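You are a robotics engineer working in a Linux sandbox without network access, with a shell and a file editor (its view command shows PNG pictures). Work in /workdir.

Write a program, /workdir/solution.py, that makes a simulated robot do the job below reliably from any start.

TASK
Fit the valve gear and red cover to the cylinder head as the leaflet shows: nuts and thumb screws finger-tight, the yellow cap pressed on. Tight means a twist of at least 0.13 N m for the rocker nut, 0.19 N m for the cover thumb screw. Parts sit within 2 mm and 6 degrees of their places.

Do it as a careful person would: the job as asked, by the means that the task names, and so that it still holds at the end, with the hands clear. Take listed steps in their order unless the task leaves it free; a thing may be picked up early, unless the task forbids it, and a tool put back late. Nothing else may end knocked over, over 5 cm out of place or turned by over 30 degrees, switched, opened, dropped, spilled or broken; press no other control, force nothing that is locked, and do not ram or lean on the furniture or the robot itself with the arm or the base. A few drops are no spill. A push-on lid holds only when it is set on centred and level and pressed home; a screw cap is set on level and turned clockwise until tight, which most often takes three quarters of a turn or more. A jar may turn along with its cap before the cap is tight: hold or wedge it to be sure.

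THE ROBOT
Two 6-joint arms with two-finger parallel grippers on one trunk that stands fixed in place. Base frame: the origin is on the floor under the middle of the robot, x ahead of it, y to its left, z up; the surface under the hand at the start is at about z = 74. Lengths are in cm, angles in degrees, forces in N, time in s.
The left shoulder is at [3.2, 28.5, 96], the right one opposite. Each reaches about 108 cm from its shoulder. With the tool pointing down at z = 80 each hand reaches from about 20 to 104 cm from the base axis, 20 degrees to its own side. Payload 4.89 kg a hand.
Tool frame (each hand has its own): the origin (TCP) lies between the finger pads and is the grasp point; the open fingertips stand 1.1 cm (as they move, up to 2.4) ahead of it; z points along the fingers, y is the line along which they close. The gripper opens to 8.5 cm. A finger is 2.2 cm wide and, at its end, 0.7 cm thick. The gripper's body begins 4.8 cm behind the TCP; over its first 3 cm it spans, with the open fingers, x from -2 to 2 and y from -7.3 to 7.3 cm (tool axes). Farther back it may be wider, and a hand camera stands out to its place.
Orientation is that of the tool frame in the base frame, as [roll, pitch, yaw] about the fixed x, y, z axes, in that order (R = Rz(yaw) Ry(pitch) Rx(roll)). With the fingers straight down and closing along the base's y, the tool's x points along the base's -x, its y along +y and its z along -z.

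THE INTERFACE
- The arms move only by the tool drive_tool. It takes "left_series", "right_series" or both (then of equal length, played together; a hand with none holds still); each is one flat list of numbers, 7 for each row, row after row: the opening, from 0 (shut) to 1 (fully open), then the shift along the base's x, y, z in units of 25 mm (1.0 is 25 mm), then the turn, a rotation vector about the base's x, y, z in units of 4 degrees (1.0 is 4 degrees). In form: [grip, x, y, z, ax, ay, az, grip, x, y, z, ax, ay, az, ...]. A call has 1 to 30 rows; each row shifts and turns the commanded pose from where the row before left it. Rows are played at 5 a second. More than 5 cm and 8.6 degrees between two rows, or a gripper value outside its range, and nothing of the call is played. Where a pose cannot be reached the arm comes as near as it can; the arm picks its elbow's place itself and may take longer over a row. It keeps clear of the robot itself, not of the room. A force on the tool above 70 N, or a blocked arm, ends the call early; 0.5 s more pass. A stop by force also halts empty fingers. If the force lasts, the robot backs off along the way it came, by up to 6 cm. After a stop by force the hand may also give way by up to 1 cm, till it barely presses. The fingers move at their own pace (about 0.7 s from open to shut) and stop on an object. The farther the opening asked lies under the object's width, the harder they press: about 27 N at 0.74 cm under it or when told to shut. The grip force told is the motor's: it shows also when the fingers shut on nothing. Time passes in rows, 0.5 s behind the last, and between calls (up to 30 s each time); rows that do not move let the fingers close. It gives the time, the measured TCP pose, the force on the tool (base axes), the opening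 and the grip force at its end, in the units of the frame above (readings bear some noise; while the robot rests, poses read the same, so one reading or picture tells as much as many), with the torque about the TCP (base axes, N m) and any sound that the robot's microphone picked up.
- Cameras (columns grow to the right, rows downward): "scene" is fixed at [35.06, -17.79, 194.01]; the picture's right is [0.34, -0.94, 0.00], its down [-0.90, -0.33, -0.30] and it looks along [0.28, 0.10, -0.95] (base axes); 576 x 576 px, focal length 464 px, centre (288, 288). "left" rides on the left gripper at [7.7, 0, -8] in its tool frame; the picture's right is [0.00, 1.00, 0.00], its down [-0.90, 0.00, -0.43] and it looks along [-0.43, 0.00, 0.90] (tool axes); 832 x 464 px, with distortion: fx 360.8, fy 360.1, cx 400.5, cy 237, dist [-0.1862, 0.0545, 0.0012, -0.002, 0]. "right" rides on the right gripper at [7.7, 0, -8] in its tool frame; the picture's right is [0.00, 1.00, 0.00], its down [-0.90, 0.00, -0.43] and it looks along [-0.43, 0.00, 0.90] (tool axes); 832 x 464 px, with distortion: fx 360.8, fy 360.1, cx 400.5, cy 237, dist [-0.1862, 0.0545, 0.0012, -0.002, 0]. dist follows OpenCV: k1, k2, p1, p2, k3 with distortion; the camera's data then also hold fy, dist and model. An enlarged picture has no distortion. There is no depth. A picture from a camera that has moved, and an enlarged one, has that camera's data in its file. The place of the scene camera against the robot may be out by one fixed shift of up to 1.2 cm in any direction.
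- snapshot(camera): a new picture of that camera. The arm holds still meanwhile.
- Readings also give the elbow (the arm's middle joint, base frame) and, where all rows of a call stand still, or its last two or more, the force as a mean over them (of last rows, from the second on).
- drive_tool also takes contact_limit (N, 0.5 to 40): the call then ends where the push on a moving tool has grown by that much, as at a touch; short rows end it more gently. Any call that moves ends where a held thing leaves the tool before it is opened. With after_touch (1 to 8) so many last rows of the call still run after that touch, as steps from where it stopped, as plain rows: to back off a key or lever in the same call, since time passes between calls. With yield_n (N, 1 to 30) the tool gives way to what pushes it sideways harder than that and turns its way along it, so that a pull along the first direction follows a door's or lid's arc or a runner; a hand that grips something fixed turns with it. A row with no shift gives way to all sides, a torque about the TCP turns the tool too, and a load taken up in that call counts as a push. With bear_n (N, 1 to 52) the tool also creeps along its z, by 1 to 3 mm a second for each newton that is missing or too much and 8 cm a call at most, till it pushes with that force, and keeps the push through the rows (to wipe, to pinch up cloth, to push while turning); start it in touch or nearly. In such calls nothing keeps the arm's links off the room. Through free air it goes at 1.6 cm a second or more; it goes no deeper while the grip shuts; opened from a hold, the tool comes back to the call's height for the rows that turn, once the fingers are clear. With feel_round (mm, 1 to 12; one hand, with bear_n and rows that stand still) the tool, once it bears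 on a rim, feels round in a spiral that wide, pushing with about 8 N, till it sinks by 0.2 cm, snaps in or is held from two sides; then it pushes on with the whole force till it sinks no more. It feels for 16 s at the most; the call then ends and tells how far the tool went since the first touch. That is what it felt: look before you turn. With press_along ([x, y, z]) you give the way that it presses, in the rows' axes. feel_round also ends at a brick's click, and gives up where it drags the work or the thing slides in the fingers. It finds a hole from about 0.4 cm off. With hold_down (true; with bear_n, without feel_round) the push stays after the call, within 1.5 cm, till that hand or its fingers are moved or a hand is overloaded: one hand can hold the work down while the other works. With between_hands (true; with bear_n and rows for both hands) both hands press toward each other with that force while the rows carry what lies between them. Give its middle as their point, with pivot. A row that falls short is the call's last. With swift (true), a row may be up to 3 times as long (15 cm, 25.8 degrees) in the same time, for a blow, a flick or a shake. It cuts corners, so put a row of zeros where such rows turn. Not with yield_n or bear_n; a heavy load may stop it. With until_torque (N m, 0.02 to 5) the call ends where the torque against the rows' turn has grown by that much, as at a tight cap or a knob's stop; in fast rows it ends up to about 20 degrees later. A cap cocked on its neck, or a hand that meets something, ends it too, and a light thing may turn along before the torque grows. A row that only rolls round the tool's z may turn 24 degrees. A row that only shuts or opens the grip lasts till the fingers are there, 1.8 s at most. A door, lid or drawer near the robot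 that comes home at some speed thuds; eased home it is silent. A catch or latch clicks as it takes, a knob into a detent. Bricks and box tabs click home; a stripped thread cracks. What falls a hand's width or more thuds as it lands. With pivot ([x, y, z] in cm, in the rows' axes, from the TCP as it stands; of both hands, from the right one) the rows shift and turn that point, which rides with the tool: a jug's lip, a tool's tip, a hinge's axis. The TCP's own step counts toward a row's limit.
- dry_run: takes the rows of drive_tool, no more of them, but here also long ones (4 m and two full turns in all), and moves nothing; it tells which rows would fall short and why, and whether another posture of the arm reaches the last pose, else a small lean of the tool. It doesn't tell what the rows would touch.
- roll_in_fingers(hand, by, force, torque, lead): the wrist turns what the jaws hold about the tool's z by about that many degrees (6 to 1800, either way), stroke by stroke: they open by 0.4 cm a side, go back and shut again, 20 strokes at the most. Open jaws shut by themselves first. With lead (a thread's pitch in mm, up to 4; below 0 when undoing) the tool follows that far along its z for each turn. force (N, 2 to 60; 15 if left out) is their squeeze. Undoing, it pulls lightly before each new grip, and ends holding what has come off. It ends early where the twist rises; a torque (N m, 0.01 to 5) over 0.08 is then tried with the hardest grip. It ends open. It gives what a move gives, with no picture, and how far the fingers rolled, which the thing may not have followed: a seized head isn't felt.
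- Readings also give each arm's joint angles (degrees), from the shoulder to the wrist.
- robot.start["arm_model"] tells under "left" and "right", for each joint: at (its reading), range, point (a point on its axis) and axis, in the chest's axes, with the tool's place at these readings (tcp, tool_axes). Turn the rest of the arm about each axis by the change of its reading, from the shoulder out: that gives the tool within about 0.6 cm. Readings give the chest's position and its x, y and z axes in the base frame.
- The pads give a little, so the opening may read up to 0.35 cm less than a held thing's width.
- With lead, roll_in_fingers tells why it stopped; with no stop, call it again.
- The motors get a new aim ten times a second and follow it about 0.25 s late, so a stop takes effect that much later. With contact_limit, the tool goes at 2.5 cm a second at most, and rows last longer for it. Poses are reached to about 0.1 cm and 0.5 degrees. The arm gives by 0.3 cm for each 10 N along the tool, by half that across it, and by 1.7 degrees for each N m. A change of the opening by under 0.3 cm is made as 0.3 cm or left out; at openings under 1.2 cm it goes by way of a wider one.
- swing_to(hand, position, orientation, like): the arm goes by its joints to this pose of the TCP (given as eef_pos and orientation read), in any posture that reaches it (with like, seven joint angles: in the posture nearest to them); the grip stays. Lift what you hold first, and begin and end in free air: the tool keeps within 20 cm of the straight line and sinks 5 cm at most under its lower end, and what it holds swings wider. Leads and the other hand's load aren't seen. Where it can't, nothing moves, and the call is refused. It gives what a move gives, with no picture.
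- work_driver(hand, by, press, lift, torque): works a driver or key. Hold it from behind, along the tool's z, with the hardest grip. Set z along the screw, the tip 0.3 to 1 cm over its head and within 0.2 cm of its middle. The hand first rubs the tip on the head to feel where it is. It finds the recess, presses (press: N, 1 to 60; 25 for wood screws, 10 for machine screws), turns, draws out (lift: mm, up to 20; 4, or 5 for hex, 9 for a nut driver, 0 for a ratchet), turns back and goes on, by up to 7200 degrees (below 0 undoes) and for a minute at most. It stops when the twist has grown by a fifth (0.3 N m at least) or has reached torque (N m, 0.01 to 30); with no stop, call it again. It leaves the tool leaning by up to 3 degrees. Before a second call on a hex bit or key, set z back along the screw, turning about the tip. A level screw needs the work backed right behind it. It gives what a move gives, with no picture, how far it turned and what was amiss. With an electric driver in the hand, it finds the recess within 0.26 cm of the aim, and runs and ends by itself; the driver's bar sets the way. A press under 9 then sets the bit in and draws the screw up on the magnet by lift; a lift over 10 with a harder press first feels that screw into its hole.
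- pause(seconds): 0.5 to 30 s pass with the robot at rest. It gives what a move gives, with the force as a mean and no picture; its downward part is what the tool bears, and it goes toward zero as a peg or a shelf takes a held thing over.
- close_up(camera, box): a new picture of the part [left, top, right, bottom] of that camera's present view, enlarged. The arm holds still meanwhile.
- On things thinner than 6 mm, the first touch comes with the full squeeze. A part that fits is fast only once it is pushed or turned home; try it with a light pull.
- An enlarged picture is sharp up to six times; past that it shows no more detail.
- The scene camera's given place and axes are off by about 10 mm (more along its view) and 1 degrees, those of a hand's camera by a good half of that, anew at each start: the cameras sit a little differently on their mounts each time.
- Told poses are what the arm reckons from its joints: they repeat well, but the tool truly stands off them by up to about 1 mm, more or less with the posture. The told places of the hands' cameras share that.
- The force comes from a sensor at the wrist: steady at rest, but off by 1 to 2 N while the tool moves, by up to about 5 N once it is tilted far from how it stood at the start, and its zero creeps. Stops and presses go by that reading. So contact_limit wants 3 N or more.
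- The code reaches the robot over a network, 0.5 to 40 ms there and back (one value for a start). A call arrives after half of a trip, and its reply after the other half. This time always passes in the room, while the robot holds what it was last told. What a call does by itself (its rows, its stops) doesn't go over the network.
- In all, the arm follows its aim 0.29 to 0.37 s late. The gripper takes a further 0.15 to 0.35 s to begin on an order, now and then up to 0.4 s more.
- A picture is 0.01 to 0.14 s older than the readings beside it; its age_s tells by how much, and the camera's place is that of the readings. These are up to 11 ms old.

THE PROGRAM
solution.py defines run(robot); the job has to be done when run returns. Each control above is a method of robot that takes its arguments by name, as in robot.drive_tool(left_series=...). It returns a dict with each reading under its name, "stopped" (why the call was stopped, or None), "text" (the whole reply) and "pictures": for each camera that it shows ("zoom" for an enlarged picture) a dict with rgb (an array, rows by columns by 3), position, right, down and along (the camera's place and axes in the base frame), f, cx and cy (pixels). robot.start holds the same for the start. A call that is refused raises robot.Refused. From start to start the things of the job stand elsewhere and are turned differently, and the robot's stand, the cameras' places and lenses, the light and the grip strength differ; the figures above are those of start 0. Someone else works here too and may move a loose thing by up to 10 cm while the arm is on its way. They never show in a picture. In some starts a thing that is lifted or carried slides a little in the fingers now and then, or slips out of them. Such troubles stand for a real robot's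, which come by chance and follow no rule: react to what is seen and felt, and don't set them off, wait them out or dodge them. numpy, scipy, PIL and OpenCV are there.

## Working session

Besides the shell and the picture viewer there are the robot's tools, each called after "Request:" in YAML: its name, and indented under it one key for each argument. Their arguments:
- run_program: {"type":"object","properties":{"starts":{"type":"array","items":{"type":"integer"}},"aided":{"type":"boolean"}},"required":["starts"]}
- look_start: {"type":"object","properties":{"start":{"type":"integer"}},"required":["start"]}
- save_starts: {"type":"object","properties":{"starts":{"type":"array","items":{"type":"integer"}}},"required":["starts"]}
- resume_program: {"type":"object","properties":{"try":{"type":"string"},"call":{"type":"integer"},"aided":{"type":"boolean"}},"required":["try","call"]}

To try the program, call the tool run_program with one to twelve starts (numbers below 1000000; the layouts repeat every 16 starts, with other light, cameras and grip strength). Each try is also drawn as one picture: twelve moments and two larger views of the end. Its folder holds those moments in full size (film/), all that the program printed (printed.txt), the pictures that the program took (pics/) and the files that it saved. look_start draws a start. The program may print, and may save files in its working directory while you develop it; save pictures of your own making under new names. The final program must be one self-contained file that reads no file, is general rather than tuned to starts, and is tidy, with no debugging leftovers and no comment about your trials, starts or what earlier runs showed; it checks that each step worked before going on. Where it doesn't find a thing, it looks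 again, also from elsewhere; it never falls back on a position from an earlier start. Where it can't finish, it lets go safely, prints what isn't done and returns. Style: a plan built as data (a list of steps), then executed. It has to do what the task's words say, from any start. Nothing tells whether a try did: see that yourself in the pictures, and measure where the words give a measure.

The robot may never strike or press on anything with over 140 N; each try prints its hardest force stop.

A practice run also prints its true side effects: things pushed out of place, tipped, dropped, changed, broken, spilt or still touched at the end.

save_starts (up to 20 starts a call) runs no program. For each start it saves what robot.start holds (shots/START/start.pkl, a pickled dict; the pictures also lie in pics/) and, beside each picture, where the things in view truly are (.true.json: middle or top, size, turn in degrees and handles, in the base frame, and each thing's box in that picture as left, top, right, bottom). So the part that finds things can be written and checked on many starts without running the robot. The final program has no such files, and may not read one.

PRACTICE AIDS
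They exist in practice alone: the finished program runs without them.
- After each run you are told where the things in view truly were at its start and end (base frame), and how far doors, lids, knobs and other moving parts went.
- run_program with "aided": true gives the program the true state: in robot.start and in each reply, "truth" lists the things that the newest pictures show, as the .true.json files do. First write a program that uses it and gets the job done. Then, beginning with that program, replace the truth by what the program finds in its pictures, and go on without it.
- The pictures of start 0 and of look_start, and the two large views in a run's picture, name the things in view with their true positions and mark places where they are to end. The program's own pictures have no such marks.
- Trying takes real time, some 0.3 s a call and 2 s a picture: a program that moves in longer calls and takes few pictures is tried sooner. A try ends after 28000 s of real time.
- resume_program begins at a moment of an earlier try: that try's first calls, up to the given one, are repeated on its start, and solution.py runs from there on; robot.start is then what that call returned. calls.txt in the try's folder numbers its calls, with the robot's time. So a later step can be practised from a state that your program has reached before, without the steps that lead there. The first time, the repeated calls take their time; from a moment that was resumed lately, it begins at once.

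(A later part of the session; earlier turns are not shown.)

```bash
cd /workdir; cat src/80_fitter*
```

```text
# ---------------------------------------------------------------- fitting the parts

def sight_load(arm):
    """See how the load sits in the fingers, where it may have slid, twisted or swung."""
    held, view = arm.held, arm.look_at(arm.held, 1.0)
    shape, (across, closing, along) = ROD_TIP if held.shape is PUSHROD else held.shape, arm.pose.R.T
    slender, step = shape in (ROD_TIP, SCREW), yaw_step(shape, 0.1)
    angles = [step * k for k in range(-22, 23) if abs(step * k) < 28 and (abs(k) <= 12 or shape is ROD_TIP)]
    turns = [turn(twist * along + swing * closing) @ held.pose.R
             for twist in (angles if shape in (ROCKER, COVER, SCREW) else [0]) for swing in angles]
    slides = np.zeros(1) if shape is ROD_TIP else span(-0.6, 0.6, 0.1)
    spots, spokes = held.point + slides[:, None] * across, np.vstack(shape.solids) - shape.mark * Z
    sweeps = np.array([np.linalg.norm(spokes @ (axes - held.pose.R).T, axis=1).max() for axes in turns])
    scores = match([view], shape, turns, spots, 0.04 if shape is ROD_TIP else 0.08)[0]
    k, j = np.unravel_index(np.argmax(scores - 0.15 * np.sqrt(np.hypot(sweeps[:, None], slides))), scores.shape)
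    seen = Thing(shape, Pose(spots[j] - shape.mark * turns[k][:, 2], turns[k]))
    spread = (0.1, 0.1, 0.02, *[2 if slender else 0.7] * 3)
    seen = refine([view], seen, spread, (0.15, 0.1, 0.06), turn_onto(Z, unit(seen.point - view.camera.p)))
    if shape is not ROD_TIP or judge([view], seen, 0.04)[0] > 0.42:
        arm.load = held.moved(arm.pose.inverse() @ seen.pose)


class Fitter(Scout):
    """Picks up the parts and fits them."""

    begun = None                    # the step whose part was last carried toward its seat
    rolled = 0                      # how far that part has been turned

    @property
    def snapped(self):
        """Whether the cap was heard to snap home, and not to pop off again."""
        return any(arm.heard.rfind("snap") > arm.heard.rfind("pop") for arm in self.arms)

    # ---- picking up

    def sight(self, arm, thing, reach):
        """Look at a loose thing once more, and better its pose."""
        if thing.shape is PUSHROD and thing.tilt < 1:
            return self.sight_rod(arm, thing)
        views, steps = [arm.look_at(thing, reach + 0.7).without(self.bench.others(thing), 0.1)], round(reach / 0.1)
        seen = settle(views, scan(views, thing, 0.1, steps, steps, 1)[0], 0.06, 1)
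        if seen.score < (0.5 if thing.usual else 0.38) or thing.strayed > 2:
            self.bench.doubted.append(thing)
            raise Trouble(f"a {thing.shape.name} is not where it was")
        shift, thing.pose = np.abs(seen.corners - thing.corners).max(), seen.pose
        if shift > 0.8:
            thing.strayed += 1
            raise Moved(f"a {thing.shape.name} lies a little elsewhere")

    def sight_rod(self, arm, rod):
        """A standing pushrod mirrors the wood, so it is placed by its block."""
        block = self.bench.loose(BLOCK)[0]
        seen = settle([arm.look(rod.pose @ (3 * Z), 14)], block, 0.15)
        if seen.score < 0.35:
            raise Trouble("the pushrod block is not where it was")
        rod.pose = seen.pose @ block.pose.inverse() @ rod.pose
        block.pose = seen.pose

    def take(self, way):
        arm, thing, pinch = way.arm, way.thing, way.pinch
        hold, squared = thing.pose.inverse() @ way.tool, way.load.R
        arm.set_opening(pinch.opening)
        self.travel(arm, way.tool.raised(LOOK))
        self.sight(arm, thing, 1.2)
        arm.go((thing.pose @ hold).raised(2.5), 0.5, contact_limit=8)
        self.sight(arm, thing, 0.5)
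        tool = thing.pose @ hold
        arm.trim(tool.raised(2.5))
        if arm.feel_down(tool.p[2], 0.3) and arm.pose.p[2] > tool.p[2] + 0.25:
            raise Trouble(f"the fingers touched something on their way to a {thing.shape.name}")
        arm.drive([arm.aim])
        self.sight(arm, thing, 0.3)
        if not arm.close_on(pinch):
            raise Trouble(f"the fingers did not close on the {thing.shape.name}")
        self.bench.things.remove(thing)
        load = arm.pose.inverse() @ thing.pose
        load = load.turned(squared @ load.R.T, load @ pinch.point)
        arm.load = thing.moved(load.shifted(-(load @ pinch.point) * Y))
        arm.go(arm.aim.raised(4), 1.5, rest=0)

    # ---- setting down

    def let_go(self, arm):
        """Open the fingers and lift them off the load; gives the thing as it was left."""
        thing, arm.load = arm.held, None
        self.bench.things.append(thing)
        arm.set_opening(arm.opening + 0.9)
        arm.go(arm.aim.raised(5), 1.5)
        return thing

    def set_aside(self, arm, poses):
        """Put the load down on the mat in one of these poses; tells whether there was a way to."""
        goal = best_placing(arm, arm.load.pose, arm.pinch, hovering(arm.load.shape, poses), 75, self.bench.obstacles())[1]
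        if goal:
            self.begun = None
            self.travel(arm, (goal @ arm.load.pose.inverse()).raised(2.5))
            sight_load(arm)
            arm.feel_down(arm.pose.p[2] - 4)
            thing = self.let_go(arm)
            thing.pose = thing.toppled().pose
        return bool(goal)

    def way_to_fit(self, step, thing, pose):
        """How a thing that lay in this pose could be taken when its step comes, or None."""
        if pose is thing.pose and self.bench.burdened(thing):
            return None
        others = self.bench.others(thing)
        if step.shape in (SCREW, CAP):
            others = [other.moved(self.bench.head.pose) if other.shape is COVER else other for other in others]
        return best_way(self.arms, thing.moved(pose), self.seats(step), step.steepest, Obstacles(others), fitting=True)

    def make_way(self, step, things):
        """Move or right one of the things so that it can be taken for the step, or else a part that lies beside them."""
        gaps = {other: Obstacles(things).gaps(other.skin, 8).min() for other in self.bench.others(*things)
                if other.shape in PARTS and not other.seat and (other.shape is not PUSHROD or other.tilt > 1)}
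        for thing in things + sorted((other for other in gaps if gaps[other] < 6), key=gaps.get):
            for tilt in [] if self.bench.burdened(thing) else release_tilts(thing):
                poses = [pose for pose in free_poses(self.bench, thing, tilt)
                         if thing in gaps or tilt != thing.shape.rests[0] or self.way_to_fit(step, thing, pose)]
                if way := best_way(self.arms, thing, hovering(thing.shape, poses), 70, self.bench.obstacles(thing), fitting=False):
                    self.take(way)
                    if not self.set_aside(way.arm, poses):
                        raise Moved(f"the {thing.shape.name} is not held as it should be")
                    return True
        return False

    # ---- putting in place

    def sight_work(self, arm, point):
        """Better the pose of the head, as this camera sees it from here."""
        work = self.bench.work
        hiding = [thing for thing in self.bench.things if thing.seat and work.shape is HEAD]
        view = arm.look(point, 16).without(hiding + ([arm.held] if arm.load else []), 0.15)
        seen = refine([view], work, (0.15, 0.15, 0, 0, 0, 0.3), (0.2, 0.1, 0.06, 0.04))
        if judge([view], seen, 0.1)[0] > 0.25:
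            self.bench.place_work(seen.pose)

    def seats(self, step):
        return spins(step.shape, (self.bench.head.pose @ Pose(step.seat)).raised(step.proud))

    def best_seat(self, arm, step):
        goal = best_placing(arm, arm.load.pose, arm.pinch, self.seats(step), step.steepest + 12, self.bench.obstacles())[1]
        if not goal:
            raise Trouble(f"the {step.shape.name} cannot be fitted as it is held")
        return goal

    def sight_held_rod(self, arm, step):
        """A pushrod mirrors the ground under it, so it stands out only over the rim of the deck."""
        rim = self.bench.head.pose @ (-6.5, np.clip(step.seat[1], -4.8, 4.8), 4.5)
        tool = Pose(rim, self.best_seat(arm, step).R) @ arm.load.pose.inverse()
        if self.clearance(arm)(tool):
            self.travel(arm, tool)
            sight_load(arm)

    def line_up(self, arm, step):
        """Bring the load straight over its seat. Gives the tool's height with the load at rest there."""
        if step.shape is PUSHROD:
            self.sight_held_rod(arm, step)
        goal, hover = self.best_seat(arm, step), step.entry - step.proud + 1.6
        self.travel(arm, (goal @ arm.load.pose.inverse()).raised(hover))
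        for _ in range(3):
            if step.shape is not PUSHROD:
                sight_load(arm)
            self.sight_work(arm, goal.p + step.entry * Z)
            held = arm.held
            goal = min(self.seats(step), key=lambda seat: np.linalg.norm(turn_vector(seat.R @ held.pose.R.T)))
            if step.shape.symmetry < 90:
                goal = Pose(goal.p, turn_onto(held.pose.axis, Z) @ held.pose.R)
            tool = goal @ arm.load.pose.inverse()
            if step.shape not in (PUSHROD, SCREW) and lean(tool) > 5:
                raise Moved(f"the {step.shape.name} has swung in the fingers")
            arm.trim(tool.raised(hover))
            if np.abs(arm.held.corners - held.corners).max() < 0.35:
                break
        return tool.p[2]

    def insert(self, arm, step):
        """Lower the load until it rests where it should, feeling for the way in if it stands on a rim."""
        for _ in range(3):
            height = self.line_up(arm, step)
            hover = arm.aim
            arm.feel_down(height - 0.7)
            if arm.pose.p[2] > height + 0.3:
                arm.bear(8, 1, feel_round=3)
                arm.feel_down(height - 0.7)
            excess = arm.pose.p[2] - height
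            if self.snapped or abs(excess) < step.leeway:
                return
            arm.go(arm.aim.raised(hover.p[2] - arm.aim.p[2]), 0.5)
            if step.shape is NUT and excess < -0.5:         # its thread takes only from below
                arm.load.pose @= Pose(1.4 * Z, turn(180 * X))
                raise Moved("the nut is upside down")
        raise Trouble(f"the {step.shape.name} does not go into its place")

    def grip_in_place(self, step, thing):
        """Come straight down round a part that rests on its seat. Gives the arm, if it has got hold of it."""
        pinch, seats = step.shape.pinches[0], self.seats(step)
        hold = Pose((pinch.height + finger_reach(pinch.width) - min(pinch.drop, 0.7)) * Z, pointing_down(0))
        options = [(*best_placing(arm, hold.inverse(), pinch, seats, 2, self.bench.obstacles(thing)), arm) for arm in self.arms]
        _, seat, arm = min(options, key=lambda option: option[0])
        if not seat:
            raise Trouble(f"the seat of the {step.shape.name} cannot be reached")
        arm.set_opening(pinch.opening)
        self.travel(arm, (seat @ hold).raised(4))
        self.sight_work(arm, seat.p + step.entry * Z)
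        tool = Pose(self.seats(step)[0].p, seat.R) @ hold
        arm.trim(tool.raised(4))
        if arm.feel_down(tool.p[2], 0.3) and arm.pose.p[2] > tool.p[2] + 0.25 or not arm.close_on(pinch):
            arm.go(arm.aim.raised(5), 1.5)
            return None
        self.bench.things = self.bench.others(thing)
        arm.load = Thing(step.shape, hold.inverse())
        return arm

    def inspect(self, arm, thing, step, felt=False):
        """See that a part sits in its place, and note it as fitted; one that was felt there need not show well."""
        thing.pose = self.bench.head.pose @ Pose(step.seat)
        view = arm.look_at(thing).without(self.bench.others(thing), 0)
        turns = [turn(yaw * Z) @ thing.pose.R for yaw in span(-30, 30, 2)]
        seen = best_poses([view], thing.shape, turns, thing.point + grid(*[(-0.1, 0, 0.1)] * 2, [0]), 0.15, 1)[0]
        seen = refine([view], seen, (0.05, 0.05, 0, 0, 0, 2), (0.12, 0.08))
        shows = likeness([view], seen) > (0.55 if thing.usual else 0.38)
        if shows and thing.shape is ROCKER and abs(wrap(seen.pose.yaw - thing.pose.yaw)) > 4:
            thing.pose, self.begun = seen.pose, None
            raise Moved("the rocker sits askew")
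        if not (shows or felt):
            raise Trouble(f"the {step.shape.name} does not show in its place")
        thing.seat = Pose(step.seat)

    # ---- the ways to finish a part that the hand holds on its seat; each gives the arm and the part

    def leave(self, arm, step):
        return arm, self.let_go(arm)

    def tighten(self, arm, step):
        """Roll the part between the fingers until it has run down its thread and is tight."""
        if lean(arm.pose) > 3 and not (arm := self.grip_in_place(step, self.let_go(arm))):
            raise Trouble(f"the {step.shape.name} does not stand in its hole")
        thing, arm.load = arm.held, None
        self.bench.things.append(thing)
        for _ in range(3):
            self.rolled += arm.roll_by(1800, torque=step.twist, lead=step.lead)
            if tight := "twist" in arm.stopped and self.rolled > 1440:
                break
        arm.go(arm.aim.raised(5), 1.5)
        if not tight:
            raise Trouble(f"the {step.shape.name} does not run down tight")
        return arm, thing

    def press(self, arm, step):
        """Push the cap with the shut fingertips until it snaps home."""
        thing = self.let_go(arm)
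        arm.set_opening(0)
        arm.feel_down(arm.pose.p[2] - 5)
        arm.bear(32, 3)
        if not self.snapped:
            arm.bear(48, 3)
        arm.go(arm.aim.raised(4), 1.5)
        arm.set_opening(FULL_OPENING)
        if not self.snapped:
            raise Trouble("the cap did not snap home")
        return arm, thing

    # ---- what a step of the plan does; each tells whether the step is done

    def fit(self, step):
        """Take one of the loose parts and fit it, or bring one to where it can be taken."""
        seat = self.seats(step)[0]
        if self.begun is step and (arm := self.grip_in_place(step, None)):
            self.inspect(*step.finish(self, arm, step), step, felt=True)
            return True
        self.begun, self.rolled = None, 0
        things = sorted(self.bench.loose(step.shape), key=lambda thing: np.linalg.norm(thing.point - seat.p))
        if not things:
            raise Trouble(f"no {step.shape.name} is in sight")
        for thing in things:
            if way := self.way_to_fit(step, thing, thing.pose):
                self.take(replace(way, thing=thing))
                self.begun = step
                self.insert(way.arm, step)
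                self.inspect(*step.finish(self, way.arm, step), step)
                return True
        if not self.make_way(step, things):
            self.bench.doubted += things
            raise Trouble(f"there is no way to take a {step.shape.name}")
        return False

    def lay_ready(self, step):
        """Move those parts that the fitted cover would be in the way of."""
        if self.bench.lacking(step.shape):
            raise Trouble(f"a {step.shape.name} is not in sight")
        return not any(self.make_way(step, [thing]) for thing in self.bench.loose(step.shape)
                       if not self.way_to_fit(step, thing, thing.pose))

    def free_hands(self):
        """Get both hands empty and clear of the bench."""
        for arm in self.arms:
            if arm.pose.p[2] < 95:
                arm.move(arm.aim.raised(6), 1.5, rest=2)
            if arm.load and not any(self.set_aside(arm, free_poses(self.bench, arm.held, tilt)) for tilt in release_tilts(arm.held)):
                raise Trouble(f"there is no room to put the {arm.load.shape.name} down")

    def carry_out(self, step):
        """Do a step; after any trouble, free the hands, look again and try anew."""
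        trouble, last_survey = None, self.surveys + 6
        for _ in takewhile(lambda _: self.surveys < last_survey, range(14)):
            try:
                if trouble:
                    self.free_hands()
                    if not isinstance(trouble, Moved):
                        self.survey()
                trouble = None
                if step.do(self, step):
                    return
            except Trouble as error:
                print(f"Trying again: {error}.")
                trouble = error
        raise Trouble(f"the {step.shape.name} took too many tries")

    def withdraw(self):
        """Leave the hands empty and well clear; a load that finds no free patch is lowered where it is."""
        for arm in self.arms:
            with suppress(Trouble):
                self.free_hands()
            with suppress(Trouble):
                if arm.load:
                    arm.feel_down(TABLE)
                    self.let_go(arm)
                self.follow(arm, self.parking(arm))


# ---------------------------------------------------------------- the plan

@dataclass
class Step:
    shape: Shape
    seat: tuple                 # where its foot ends, in the head's frame
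    entry: float                # how far over the seat it comes to its hole or stud
    finish: Callable = Fitter.leave
    steepest: float = 2         # how far the tool may lean when it sets the part in
    proud: float = 0.0          # how far over the seat it rests until it is screwed or pressed home
    leeway: float = 0.3         # how near to that it has to come before the fingers let go
    twist: float = 0.0
    lead: float = 0.0           # mm a turn
    do: Callable = Fitter.fit


CLOSING = (
    [Step(SCREW, (0, y, 0), 7.5, Fitter.tighten, steepest=45, proud=0.65, twist=0.28, lead=1.0) for y in BOSSES]
    + [Step(CAP, (0, 0, 8.55), 1.25, Fitter.press, proud=0.2)])
PLAN = (
    [Step(PUSHROD, (HOLE_X, y, -4.4), 4.4, steepest=55, leeway=1.5) for y in STATIONS]
    + [Step(ROCKER, (STUD_X, y, 2.5), 3.35) for y in STATIONS]
    + [Step(COLLAR, (STUD_X, y, 4.0), 1.85) for y in STATIONS]
    + [Step(NUT, (STUD_X, y, 5.0), 0.85, Fitter.tighten, proud=0.72, twist=0.2, lead=1.25) for y in STATIONS]
    + [replace(step, do=Fitter.lay_ready) for step in CLOSING[1:]]
    + [Step(COVER, (0, 0, 0), 6.5)]
    + CLOSING)


def run(robot):
    fitter, steps = Fitter(robot), list(PLAN)
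    try:
        fitter.get_ready()
        while steps:
            fitter.carry_out(steps[0])
            steps.pop(0)
        print("All parts are fitted.")
    except (Trouble, robot.Refused) as trouble:
        print(f"Stopped: {trouble}. Not fitted: {', '.join(step.shape.name for step in steps if step.do is Fitter.fit)}.")
    fitter.withdraw()
```

```bash
cd /workdir; cat src/50_bench* src/60_robot*
```

```text
# ---------------------------------------------------------------- what stands on the bench

CELL = 0.25
ROWS, COLUMNS = span(28, 110, CELL), span(-70, 70, CELL)
CELLS = grid(ROWS, COLUMNS, [TABLE])
NEAR = ((28, 104), (-60, 60))       # where parts are sought
STOCK = {LEAFLET: 1, COVER: 1, BLOCK: 1, PUSHROD: 4, CAP: 1, ROCKER: 4, SCREW: 2, COLLAR: 4, NUT: 4}
PARTS = (CAP, ROCKER, SCREW, COLLAR, NUT, PUSHROD)


def patches(marked, width, rim=0.0):
    """The cells of each patch of marked cells that is at least so wide, with a rim round it; the largest first."""
    image = marked.reshape(len(ROWS), len(COLUMNS)).astype(np.uint8)
    image = cv2.morphologyEx(image, cv2.MORPH_OPEN, np.ones([round(width / CELL)] * 2))
    count, labels = cv2.connectedComponents(cv2.dilate(image, np.ones([1 + round(2 * rim / CELL)] * 2)))
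    return sorted((CELLS[labels.ravel() == label] for label in range(1, count)), key=len, reverse=True)


def enclosing(cells):
    """The centre, the size and the yaw of the smallest rectangle round some cells."""
    return cv2.minAreaRect(cells[:, :2].astype(np.float32))


def likeness(views, thing):
    """About 1 for a thing that is there, under 0.6 for one that is not."""
    edges, tints = judge(views, thing, 0.06 if views[0].close else 0.1)
    return edges / thing.shape.fair * min(1, 1.6 * tints)


def settle(views, thing, step, width=3):
    """Fit the place and the yaw of a rough match closely, and score it."""
    thing = refine(views, home_in(views, thing, step, 0.06, width), (0.3, 0.3, 0, 0, 0, 5), (0.2, 0.12, 0.08))
    return replace(thing, score=likeness(views, thing))


class Bench:
    """What is known of the bench: its outline, and the things on it."""

    def __init__(self):
        self.head = None
        self.things = []
        self.outline = None
        self.doubted = []               # finds that may not lie as they seemed to from afar

    def others(self, *without):
        return [thing for thing in self.things if thing not in without]

    def obstacles(self, *without):
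        return Obstacles(self.others(*without))

    def loose(self, shape):
        return [thing for thing in self.things if thing.shape is shape and not thing.seat]

    def lacking(self, shape):
        return STOCK[shape] - sum(thing.shape is shape for thing in self.things)

    def doubts(self, find):
        return sum(old.shape is find.shape and np.linalg.norm(old.point - find.point) < 2 for old in self.doubted)

    def burdened(self, thing):
        """Whether another part leans on this thing or lies across it."""
        return any(other.propped and (not thing.propped or other.point[2] > thing.point[2])
                   and Obstacles([thing]).gaps(other.skin).min() < 0.4
                   for shape in PARTS for other in self.loose(shape) if other is not thing and other.tilt > 1)

    @property
    def work(self):
        """What the next part goes onto: the head, or the cover once that is on."""
        return next((thing for thing in self.things if thing.shape is COVER and thing.seat), self.head)

    def place_work(self, pose):
        self.head.pose = pose
        for thing in self.things:
            if thing.seat:
                thing.pose = pose @ thing.seat

    def inside(self, points):
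        """How far points lie within the outline of the mat."""
        return -(points[:, :2] @ self.outline[:, :2].T + self.outline[:, 2]).max(1)

    def admit(self, views, finds, least):
        """Add the finds that score at least so well, the best first, but none that a better one accounts for."""
        for find in sorted(finds, key=lambda thing: -thing.score):
            double = any(np.linalg.norm(old.point - find.point) < 0.85 * pinch.width
                         for old in self.loose(find.shape) for pinch in find.shape.pinches[:1])
            if (find.score > least and self.lacking(find.shape) and not double
                    and self.obstacles().gaps(find.corners).min() > -0.6 and likeness(views, find) > 0.7 * least):
                self.things.append(find)
                views[:] = [view.without([find]) for view in views]

    def discover(self, views, shapes, least):
        """Add the lacking things of these shapes that lie on the mat in their usual way."""
        bare, finds = [view.without(self.things) for view in views], []
        for shape in filter(self.lacking, shapes):
            step = np.clip(shape.radius / 18, 0.25, 0.9)
            points = tinted(bare, shape, NEAR, step)
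            for guess in search(bare, shape, shape.rests[0], points[self.inside(points) > 0], step,
                                2 * self.lacking(shape) + 3, self.obstacles()):
                if not self.doubts(guess):
                    finds.append(settle(bare, guess, step / 2))
        self.admit(bare, finds, least)

    def hiding_places(self, views):
        """Where which parts may lie: where something unknown covers the mat, and on top of the work."""
        bare = [view.without(self.things) for view in views]
        covered = (tint_share(bare, MAT, CELLS + 0.5 * Z) < 0.55) & (self.inside(CELLS) > 0.5)
        unknown = [patch for patch in patches(covered, 0.5, 0.5) if np.abs(patch[:, 1]).max() < NEAR[1][1]
                   and np.mean(tint_share(bare, RED, patch + 0.5 * Z) > 0.5) < 0.15]
        top, slender = self.work.shape.solids[0][:, 2].max(), PUSHROD if self.work is self.head else SCREW
        tops = [(self.work.pose @ grid(span(-x, x, CELL), side * span(0, y, CELL), [top]), shapes) for side in (-1, 1)
                for x, y, shapes in ((6, 11.5, (CAP, ROCKER, COLLAR, NUT)), (4.2, 9.8, [slender]))]     # the rim looks like rods
        return [(patch, PARTS) for patch in unknown[:5]] + tops

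    def recognise(self, views, place, shape):
        """How close views may show a part at a place, however it lies; one that leans is sought by its foot."""
        guesses, finds, obstacles = [], [], self.obstacles()
        for tilt in (*shape.rests, *shape.leans):
            model = replace(shape, mark=0.5) if tilt in shape.leans and tilt < 90 else shape
            guesses += [home_in(views, guess, CELL / 2, CELL / 2, 2) for guess in search(views, model, tilt, place, CELL, 2, obstacles)]
        guesses = sorted(guesses, key=lambda thing: -thing.score)[:8]
        if shape is ROCKER:                     # it looks much the same with its ends or its faces swapped
            guesses += [guess.moved(guess.pose.turned(turn(180 * axis), guess.pose @ (0.6, 0, 0.7)))
                        for guess in guesses[:4] for axis in guess.pose.R.T]
        for guess in guesses:
            free = replace(refine(views, guess, (0.5, 0.5, 0.1, 8, 8, 8), (0.5, 0.3, 0.2, 0.12, 0.08, 0.06)), shape=shape)
            for find in [free] if free.propped else [refine(views, free.toppled(), (0.2, 0.2, 0, 0, 0, 3), (0.12, 0.06))]:
                if abs(find.corners[:, 2].min() - place[0, 2]) < 0.4 and Obstacles([find]).gaps(place + 0.5 * Z).min() < 0.2:
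                    afloat = find.propped and obstacles.gaps(find.skin).min() > 0.6
                    finds.append(replace(find, score=likeness(views, find) - 0.1 * (afloat + self.doubts(find))))
        tint, probes = next(iter(shape.tints.items()))
        return [find for find in finds if np.nan_to_num(tint_share(views, tint, find.pose @ probes)).mean() >= shape.tinge]

    def discover_rods(self, views):
        """Add the pushrods that stand in the holes of their block."""
        rods = [Thing(PUSHROD, block.pose @ Pose((0, y, 0.6))) for block in self.loose(BLOCK) for y in BLOCK_HOLES]
        for rod in rods:
            rod.score = judge(views, rod, 0.1)[0]
        rods.sort(key=lambda rod: -rod.score)
        self.things += [rod for rod in rods[:self.lacking(PUSHROD)] if rod.score > 0.19]

    def add_clutter(self, views, width, height, apart):
        """Note as boxes whatever else covers the mat, so far apart from known things and their shadows."""
        covered = tint_share([view.without(self.things) for view in views], MAT, CELLS) < 0.3
        for patch in patches(covered & (self.inside(CELLS) > 1) & (self.obstacles().gaps(CELLS, 9) > apart), width):
            centre, size, yaw = enclosing(patch)
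            solid = box(*((-side / 2 - 0.5, side / 2 + 0.5) for side in size), (0, height))
            self.things.append(Thing(Shape("clutter", None, [solid], {}), Pose((*centre, TABLE), turn(yaw * Z))))

    def take_stock(self, views):
        """Find all that is not yet fitted anew, the big things first."""
        self.things = [thing for thing in self.things if thing.seat or thing.shape in (HEAD, LEAFLET)]
        mat = np.vstack(patches(tint_share(views, MAT, CELLS) > 0.5, 7))
        self.outline = ConvexHull(cv2.boxPoints(enclosing(mat))).equations
        for shape in (LEAFLET, COVER, BLOCK):
            self.discover(views, [shape], 0.62)
        self.discover_rods(views)
        self.add_clutter(views, 5, 14, 1)
        self.discover(views, PARTS, 0.85)


# ---------------------------------------------------------------- moving about and looking round

OVERVIEWS = ((54, 24, -25), (54, 5, 0), (44, 14, 0), (64, 14, -10))          # x, y and yaw, for the left arm
CALIBRATION_VIEWS = (                                                        # yaw, tilt, distance, sideways
    (0, 0, 34, 0), (0, 0, 28, 10), (0, -25, 26, 0), (0, 0, 26, -10), (35, 10, 28, 0), (80, -15, 26, 7), (125, 0, 24, 0),
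    (60, 20, 30, -7), (0, 0, 21, 0), (-45, 20, 24, 0), (-90, 0, 34, -8), (-135, -10, 26, 5), (-175, 0, 22, 0))
SURVEYS = (                                                                  # x, y, yaw, tilt, distance
    ((46, 12, 0, 15, 40), (46, 38, 0, 15, 40), (68, 38, 0, 15, 40), (68, 12, 0, 15, 40), (88, 12, 0, 8, 40), (88, 38, 0, 8, 40)),
    ((46, 6, 20, 5, 34), (46, 32, -20, 5, 34), (64, 44, -40, 10, 34), (62, 16, 60, 15, 34), (76, 4, 30, 25, 34),
     (80, 26, -30, 20, 34), (92, 20, 0, 0, 40), (90, 44, 0, 0, 40)))


class Scout:
    """Moves the arms about the bench, clear of all that is known, and finds things."""

    def __init__(self, robot):
        self.robot = robot
        self.arms = [Arm(robot, "left"), Arm(robot, "right")]
        self.bench = Bench()
        self.surveys = 0

    # ---- travel

    def clearance(self, arm, margin=1.5):
        """A test of whether the hand and its load stand clear in a pose."""
        obstacles, points = self.bench.obstacles(), gripper_skin(round(max(arm.opening, arm.asked), 1))
        if arm.load:
            points = np.vstack([points, arm.load.skin])

        def clear(pose):
            body = arm.body(pose, points)
            return arm.slack(pose) >= 0 and body[:, 2].min() > TABLE + margin and obstacles.gaps(body).min() > margin
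        return clear

    def low_way(self, arm, goal):
        """The first part of the way to a high goal: it rises only where it must, so a load cannot fall far."""
        clear, poses = self.clearance(arm), [arm.aim]
        ahead = 3 * unit((goal.p - arm.aim.p) * (1, 1, 0) + 1e-9)
        while poses[-1].p[2] < goal.p[2] - 2 and arm.slack(poses[-1].raised(2)) >= 0:
            level = arm.between(poses[-1], goal.raised(poses[-1].p[2] - goal.p[2]), 2.0)
            poses += takewhile(lambda pose: clear(pose) and clear(pose.shifted(ahead)), level)
            poses.append(poses[-1].raised(2 * (arm.slack(poses[-1].raised(2)) >= 0)))
        return poses[1:]

    def route(self, arm, goal):
        """The lowest way up, across and down to the goal that keeps the hand and its load clear.

        If there is no straight one, the hand goes by the arm's own side and rolls there, upright.
        """
        clear = self.clearance(arm)

        def climb(pose, height):
            """Straight up as far as the arm reaches, and the rest of the way toward the shoulder."""
            top = pose
            while top.p[2] < height - 0.05 and arm.slack(top.raised(min(1, height - top.p[2]))) >= 0:
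                top = top.raised(min(1, height - top.p[2]))
            inner = top.raised(height - top.p[2])
            for _ in range(20):
                if arm.slack(inner) < 0:
                    inner = inner.shifted(unit((arm.shoulder - inner.p) * (1, 1, 0)))
            return top, inner

        for detour, extra in product((False, True), span(0, 30, 2)):
            height = (min if detour else max)(arm.aim.p[2], goal.p[2]) + extra
            start, end = (climb(pose, max(height, pose.p[2])) for pose in (arm.aim, goal))
            upright = [arm.rolled(np.array([50, 25 * arm.sign, inner.p[2]]), -Z, arm.roll(inner)) for _, inner in (start, end)]
            stops = [*start, *upright * detour, *end[::-1]]
            if all(clear(pose) for a, b in zip(stops, stops[1:]) for pose in arm.between(a, b, 2.0)):
                return stops
        arm.balked.append(goal)
        raise Trouble(f"the {arm.side} arm finds no clear way")

    def travel(self, arm, goal):
        """Take a hand to a pose in free air. The other arm makes room first."""
        for other in self.arms:
            if other is not arm and np.linalg.norm(other.pose.p - self.parking(other).p) > 2:
                self.follow(other, self.parking(other))
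        self.follow(arm, goal)

    def follow(self, arm, goal):
        if arm.load and not arm.drive(self.low_way(arm, goal)):
            raise Trouble(f"the {arm.side} arm did not get through ({arm.stopped})")
        for stop in self.route(arm, goal) + [goal]:
            if stop.p[2] < min(arm.aim.p[2] - 1, 92):
                arm.go(stop, step=1.0, contact_limit=10)
            elif np.linalg.norm(stop.p - arm.aim.p) > 0.15 or not np.allclose(stop.R, arm.aim.R, atol=0.002):
                arm.go(stop, step=3.0 if arm.load else 4.5)

    @staticmethod
    def parking(arm):
        return Pose((42, 56 * arm.sign, 110), pointing_down(0))

    def can_stand(self, arm, pose, margin=2.5):
        body = arm.body(pose, gripper_skin(FULL_OPENING))
        return arm.slack(pose) > 0.5 and self.bench.obstacles().gaps(body).min() > margin

    # ---- finding the head, and calibrating on it

    def find_head(self):
        for (x, y, yaw), arm in product(OVERVIEWS, self.arms):
            self.travel(arm, Pose((x, y * arm.sign, 114), pointing_down(yaw * arm.sign)))
            view = arm.look()
            arm.mat = view.mat_chroma()
            guesses = search([view], HEAD, 0, tinted([view], HEAD, ((45, 92), (-30, 30)), 0.6), 0.6, 8)
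            head = max((home_in([view], guess, 0.3, 0.15, 5) for guess in guesses), key=lambda thing: thing.score)
            head = refine([view], head, (1, 1, 0.7, 0, 0, 3), (0.4, 0.3, 0.2))
            if judge([view], head, 0.15)[0] > 0.45:
                self.bench.head = head
                self.bench.things.append(head)
                return
        raise Trouble("the cylinder head was not found")

    def calibrate(self, arm):
        """Find how the camera sits on the hand, from views of the head from all sides."""
        head = self.bench.head
        for farther in (0, 4):
            arm.mount, views = CAMERA, []
            for yaw, tilt, distance, sideways in CALIBRATION_VIEWS:
                axes = pointing_down(yaw * arm.sign, tilt)
                pose = arm.aimed(head.point + Z + sideways * arm.sign * axes[:, 1], distance + farther, axes)
                if self.can_stand(arm, pose):
                    self.travel(arm, pose)
                    views.append(arm.look(head.point + Z, 17))
                    if arm.mat is None:
                        arm.mat = arm.look().mat_chroma()
            if views and fit_mount(views, head):
                return
        raise Trouble(f"the {arm.side} camera could not be calibrated")

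    # ---- finding the parts

    def lookout(self, arm, point, yaw, tilt, distance):
        """A pose high over the bench from which the camera sees a point, leaning outward if need be."""
        for less in range(0, 60, 4):
            pose = arm.aimed(point, distance + less / 4, pointing_down(yaw, tilt - less))
            pose = pose.raised(max(0, (98 if self.bench.loose(LEAFLET) else 104) - pose.p[2]))
            if self.can_stand(arm, pose):
                return pose
        return None

    def survey(self):
        """Look over the whole bench with both cameras, from other places than last time."""
        views = []
        for arm in sorted(self.arms, key=lambda arm: abs(arm.pose.p[1])):
            for x, y, yaw, tilt, distance in SURVEYS[self.surveys % len(SURVEYS)]:
                if pose := self.lookout(arm, np.array([x, y * arm.sign, TABLE]), yaw * arm.sign, tilt, distance):
                    self.travel(arm, pose)
                    if arm.asked < FULL_OPENING:
                        arm.set_opening(FULL_OPENING)
                    views.append(arm.look())
        self.surveys += 1
        self.bench.take_stock(views)
        self.seek_tumbled(self.bench.hiding_places(views))
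        self.bench.add_clutter(views, 0.75, 2, 3)

    def seek_tumbled(self, places):
        """Look closely for lacking parts that have tumbled or lean on something; weak finds wait for better ones."""
        weak = []
        for place, shapes in places:
            shapes = list(filter(self.bench.lacking, shapes))
            views = self.look_round(place, shapes) if shapes else []
            if len(views) > 1:
                finds = [find for shape in shapes for find in self.bench.recognise(views, place, shape)]
                self.bench.admit(views, finds, 0.85)
                weak += [(find, views) for find in finds]
        for find, views in sorted(weak, key=lambda pair: -pair[0].score):
            self.bench.admit(views, [find], 0.6)

    def look_round(self, place, shapes):
        """Views of a place from all sides that leave room for these shapes, without what is known."""
        point = (place.min(0) + place.max(0)) / 2 + Z
        size = max(np.ptp(place, axis=0).max() + 4, *(2.2 * shape.radius for shape in shapes))
        arm, views = max(self.arms, key=lambda arm: arm.sign * point[1]), []
        for yaw in (110, 20, -70, -160):
            if pose := self.lookout(arm, point, yaw * arm.sign, -4, 32):
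                self.travel(arm, pose)
                views.append(arm.look(point, size).without(self.bench.things, 0.1))
        return views

    def get_ready(self):
        """Find the head, calibrate both cameras on it, and find the parts."""
        self.find_head()
        for arm in self.arms:
            self.calibrate(arm)
        while self.surveys < 3 and any(self.bench.lacking(shape) for shape in STOCK):
            self.survey()
```

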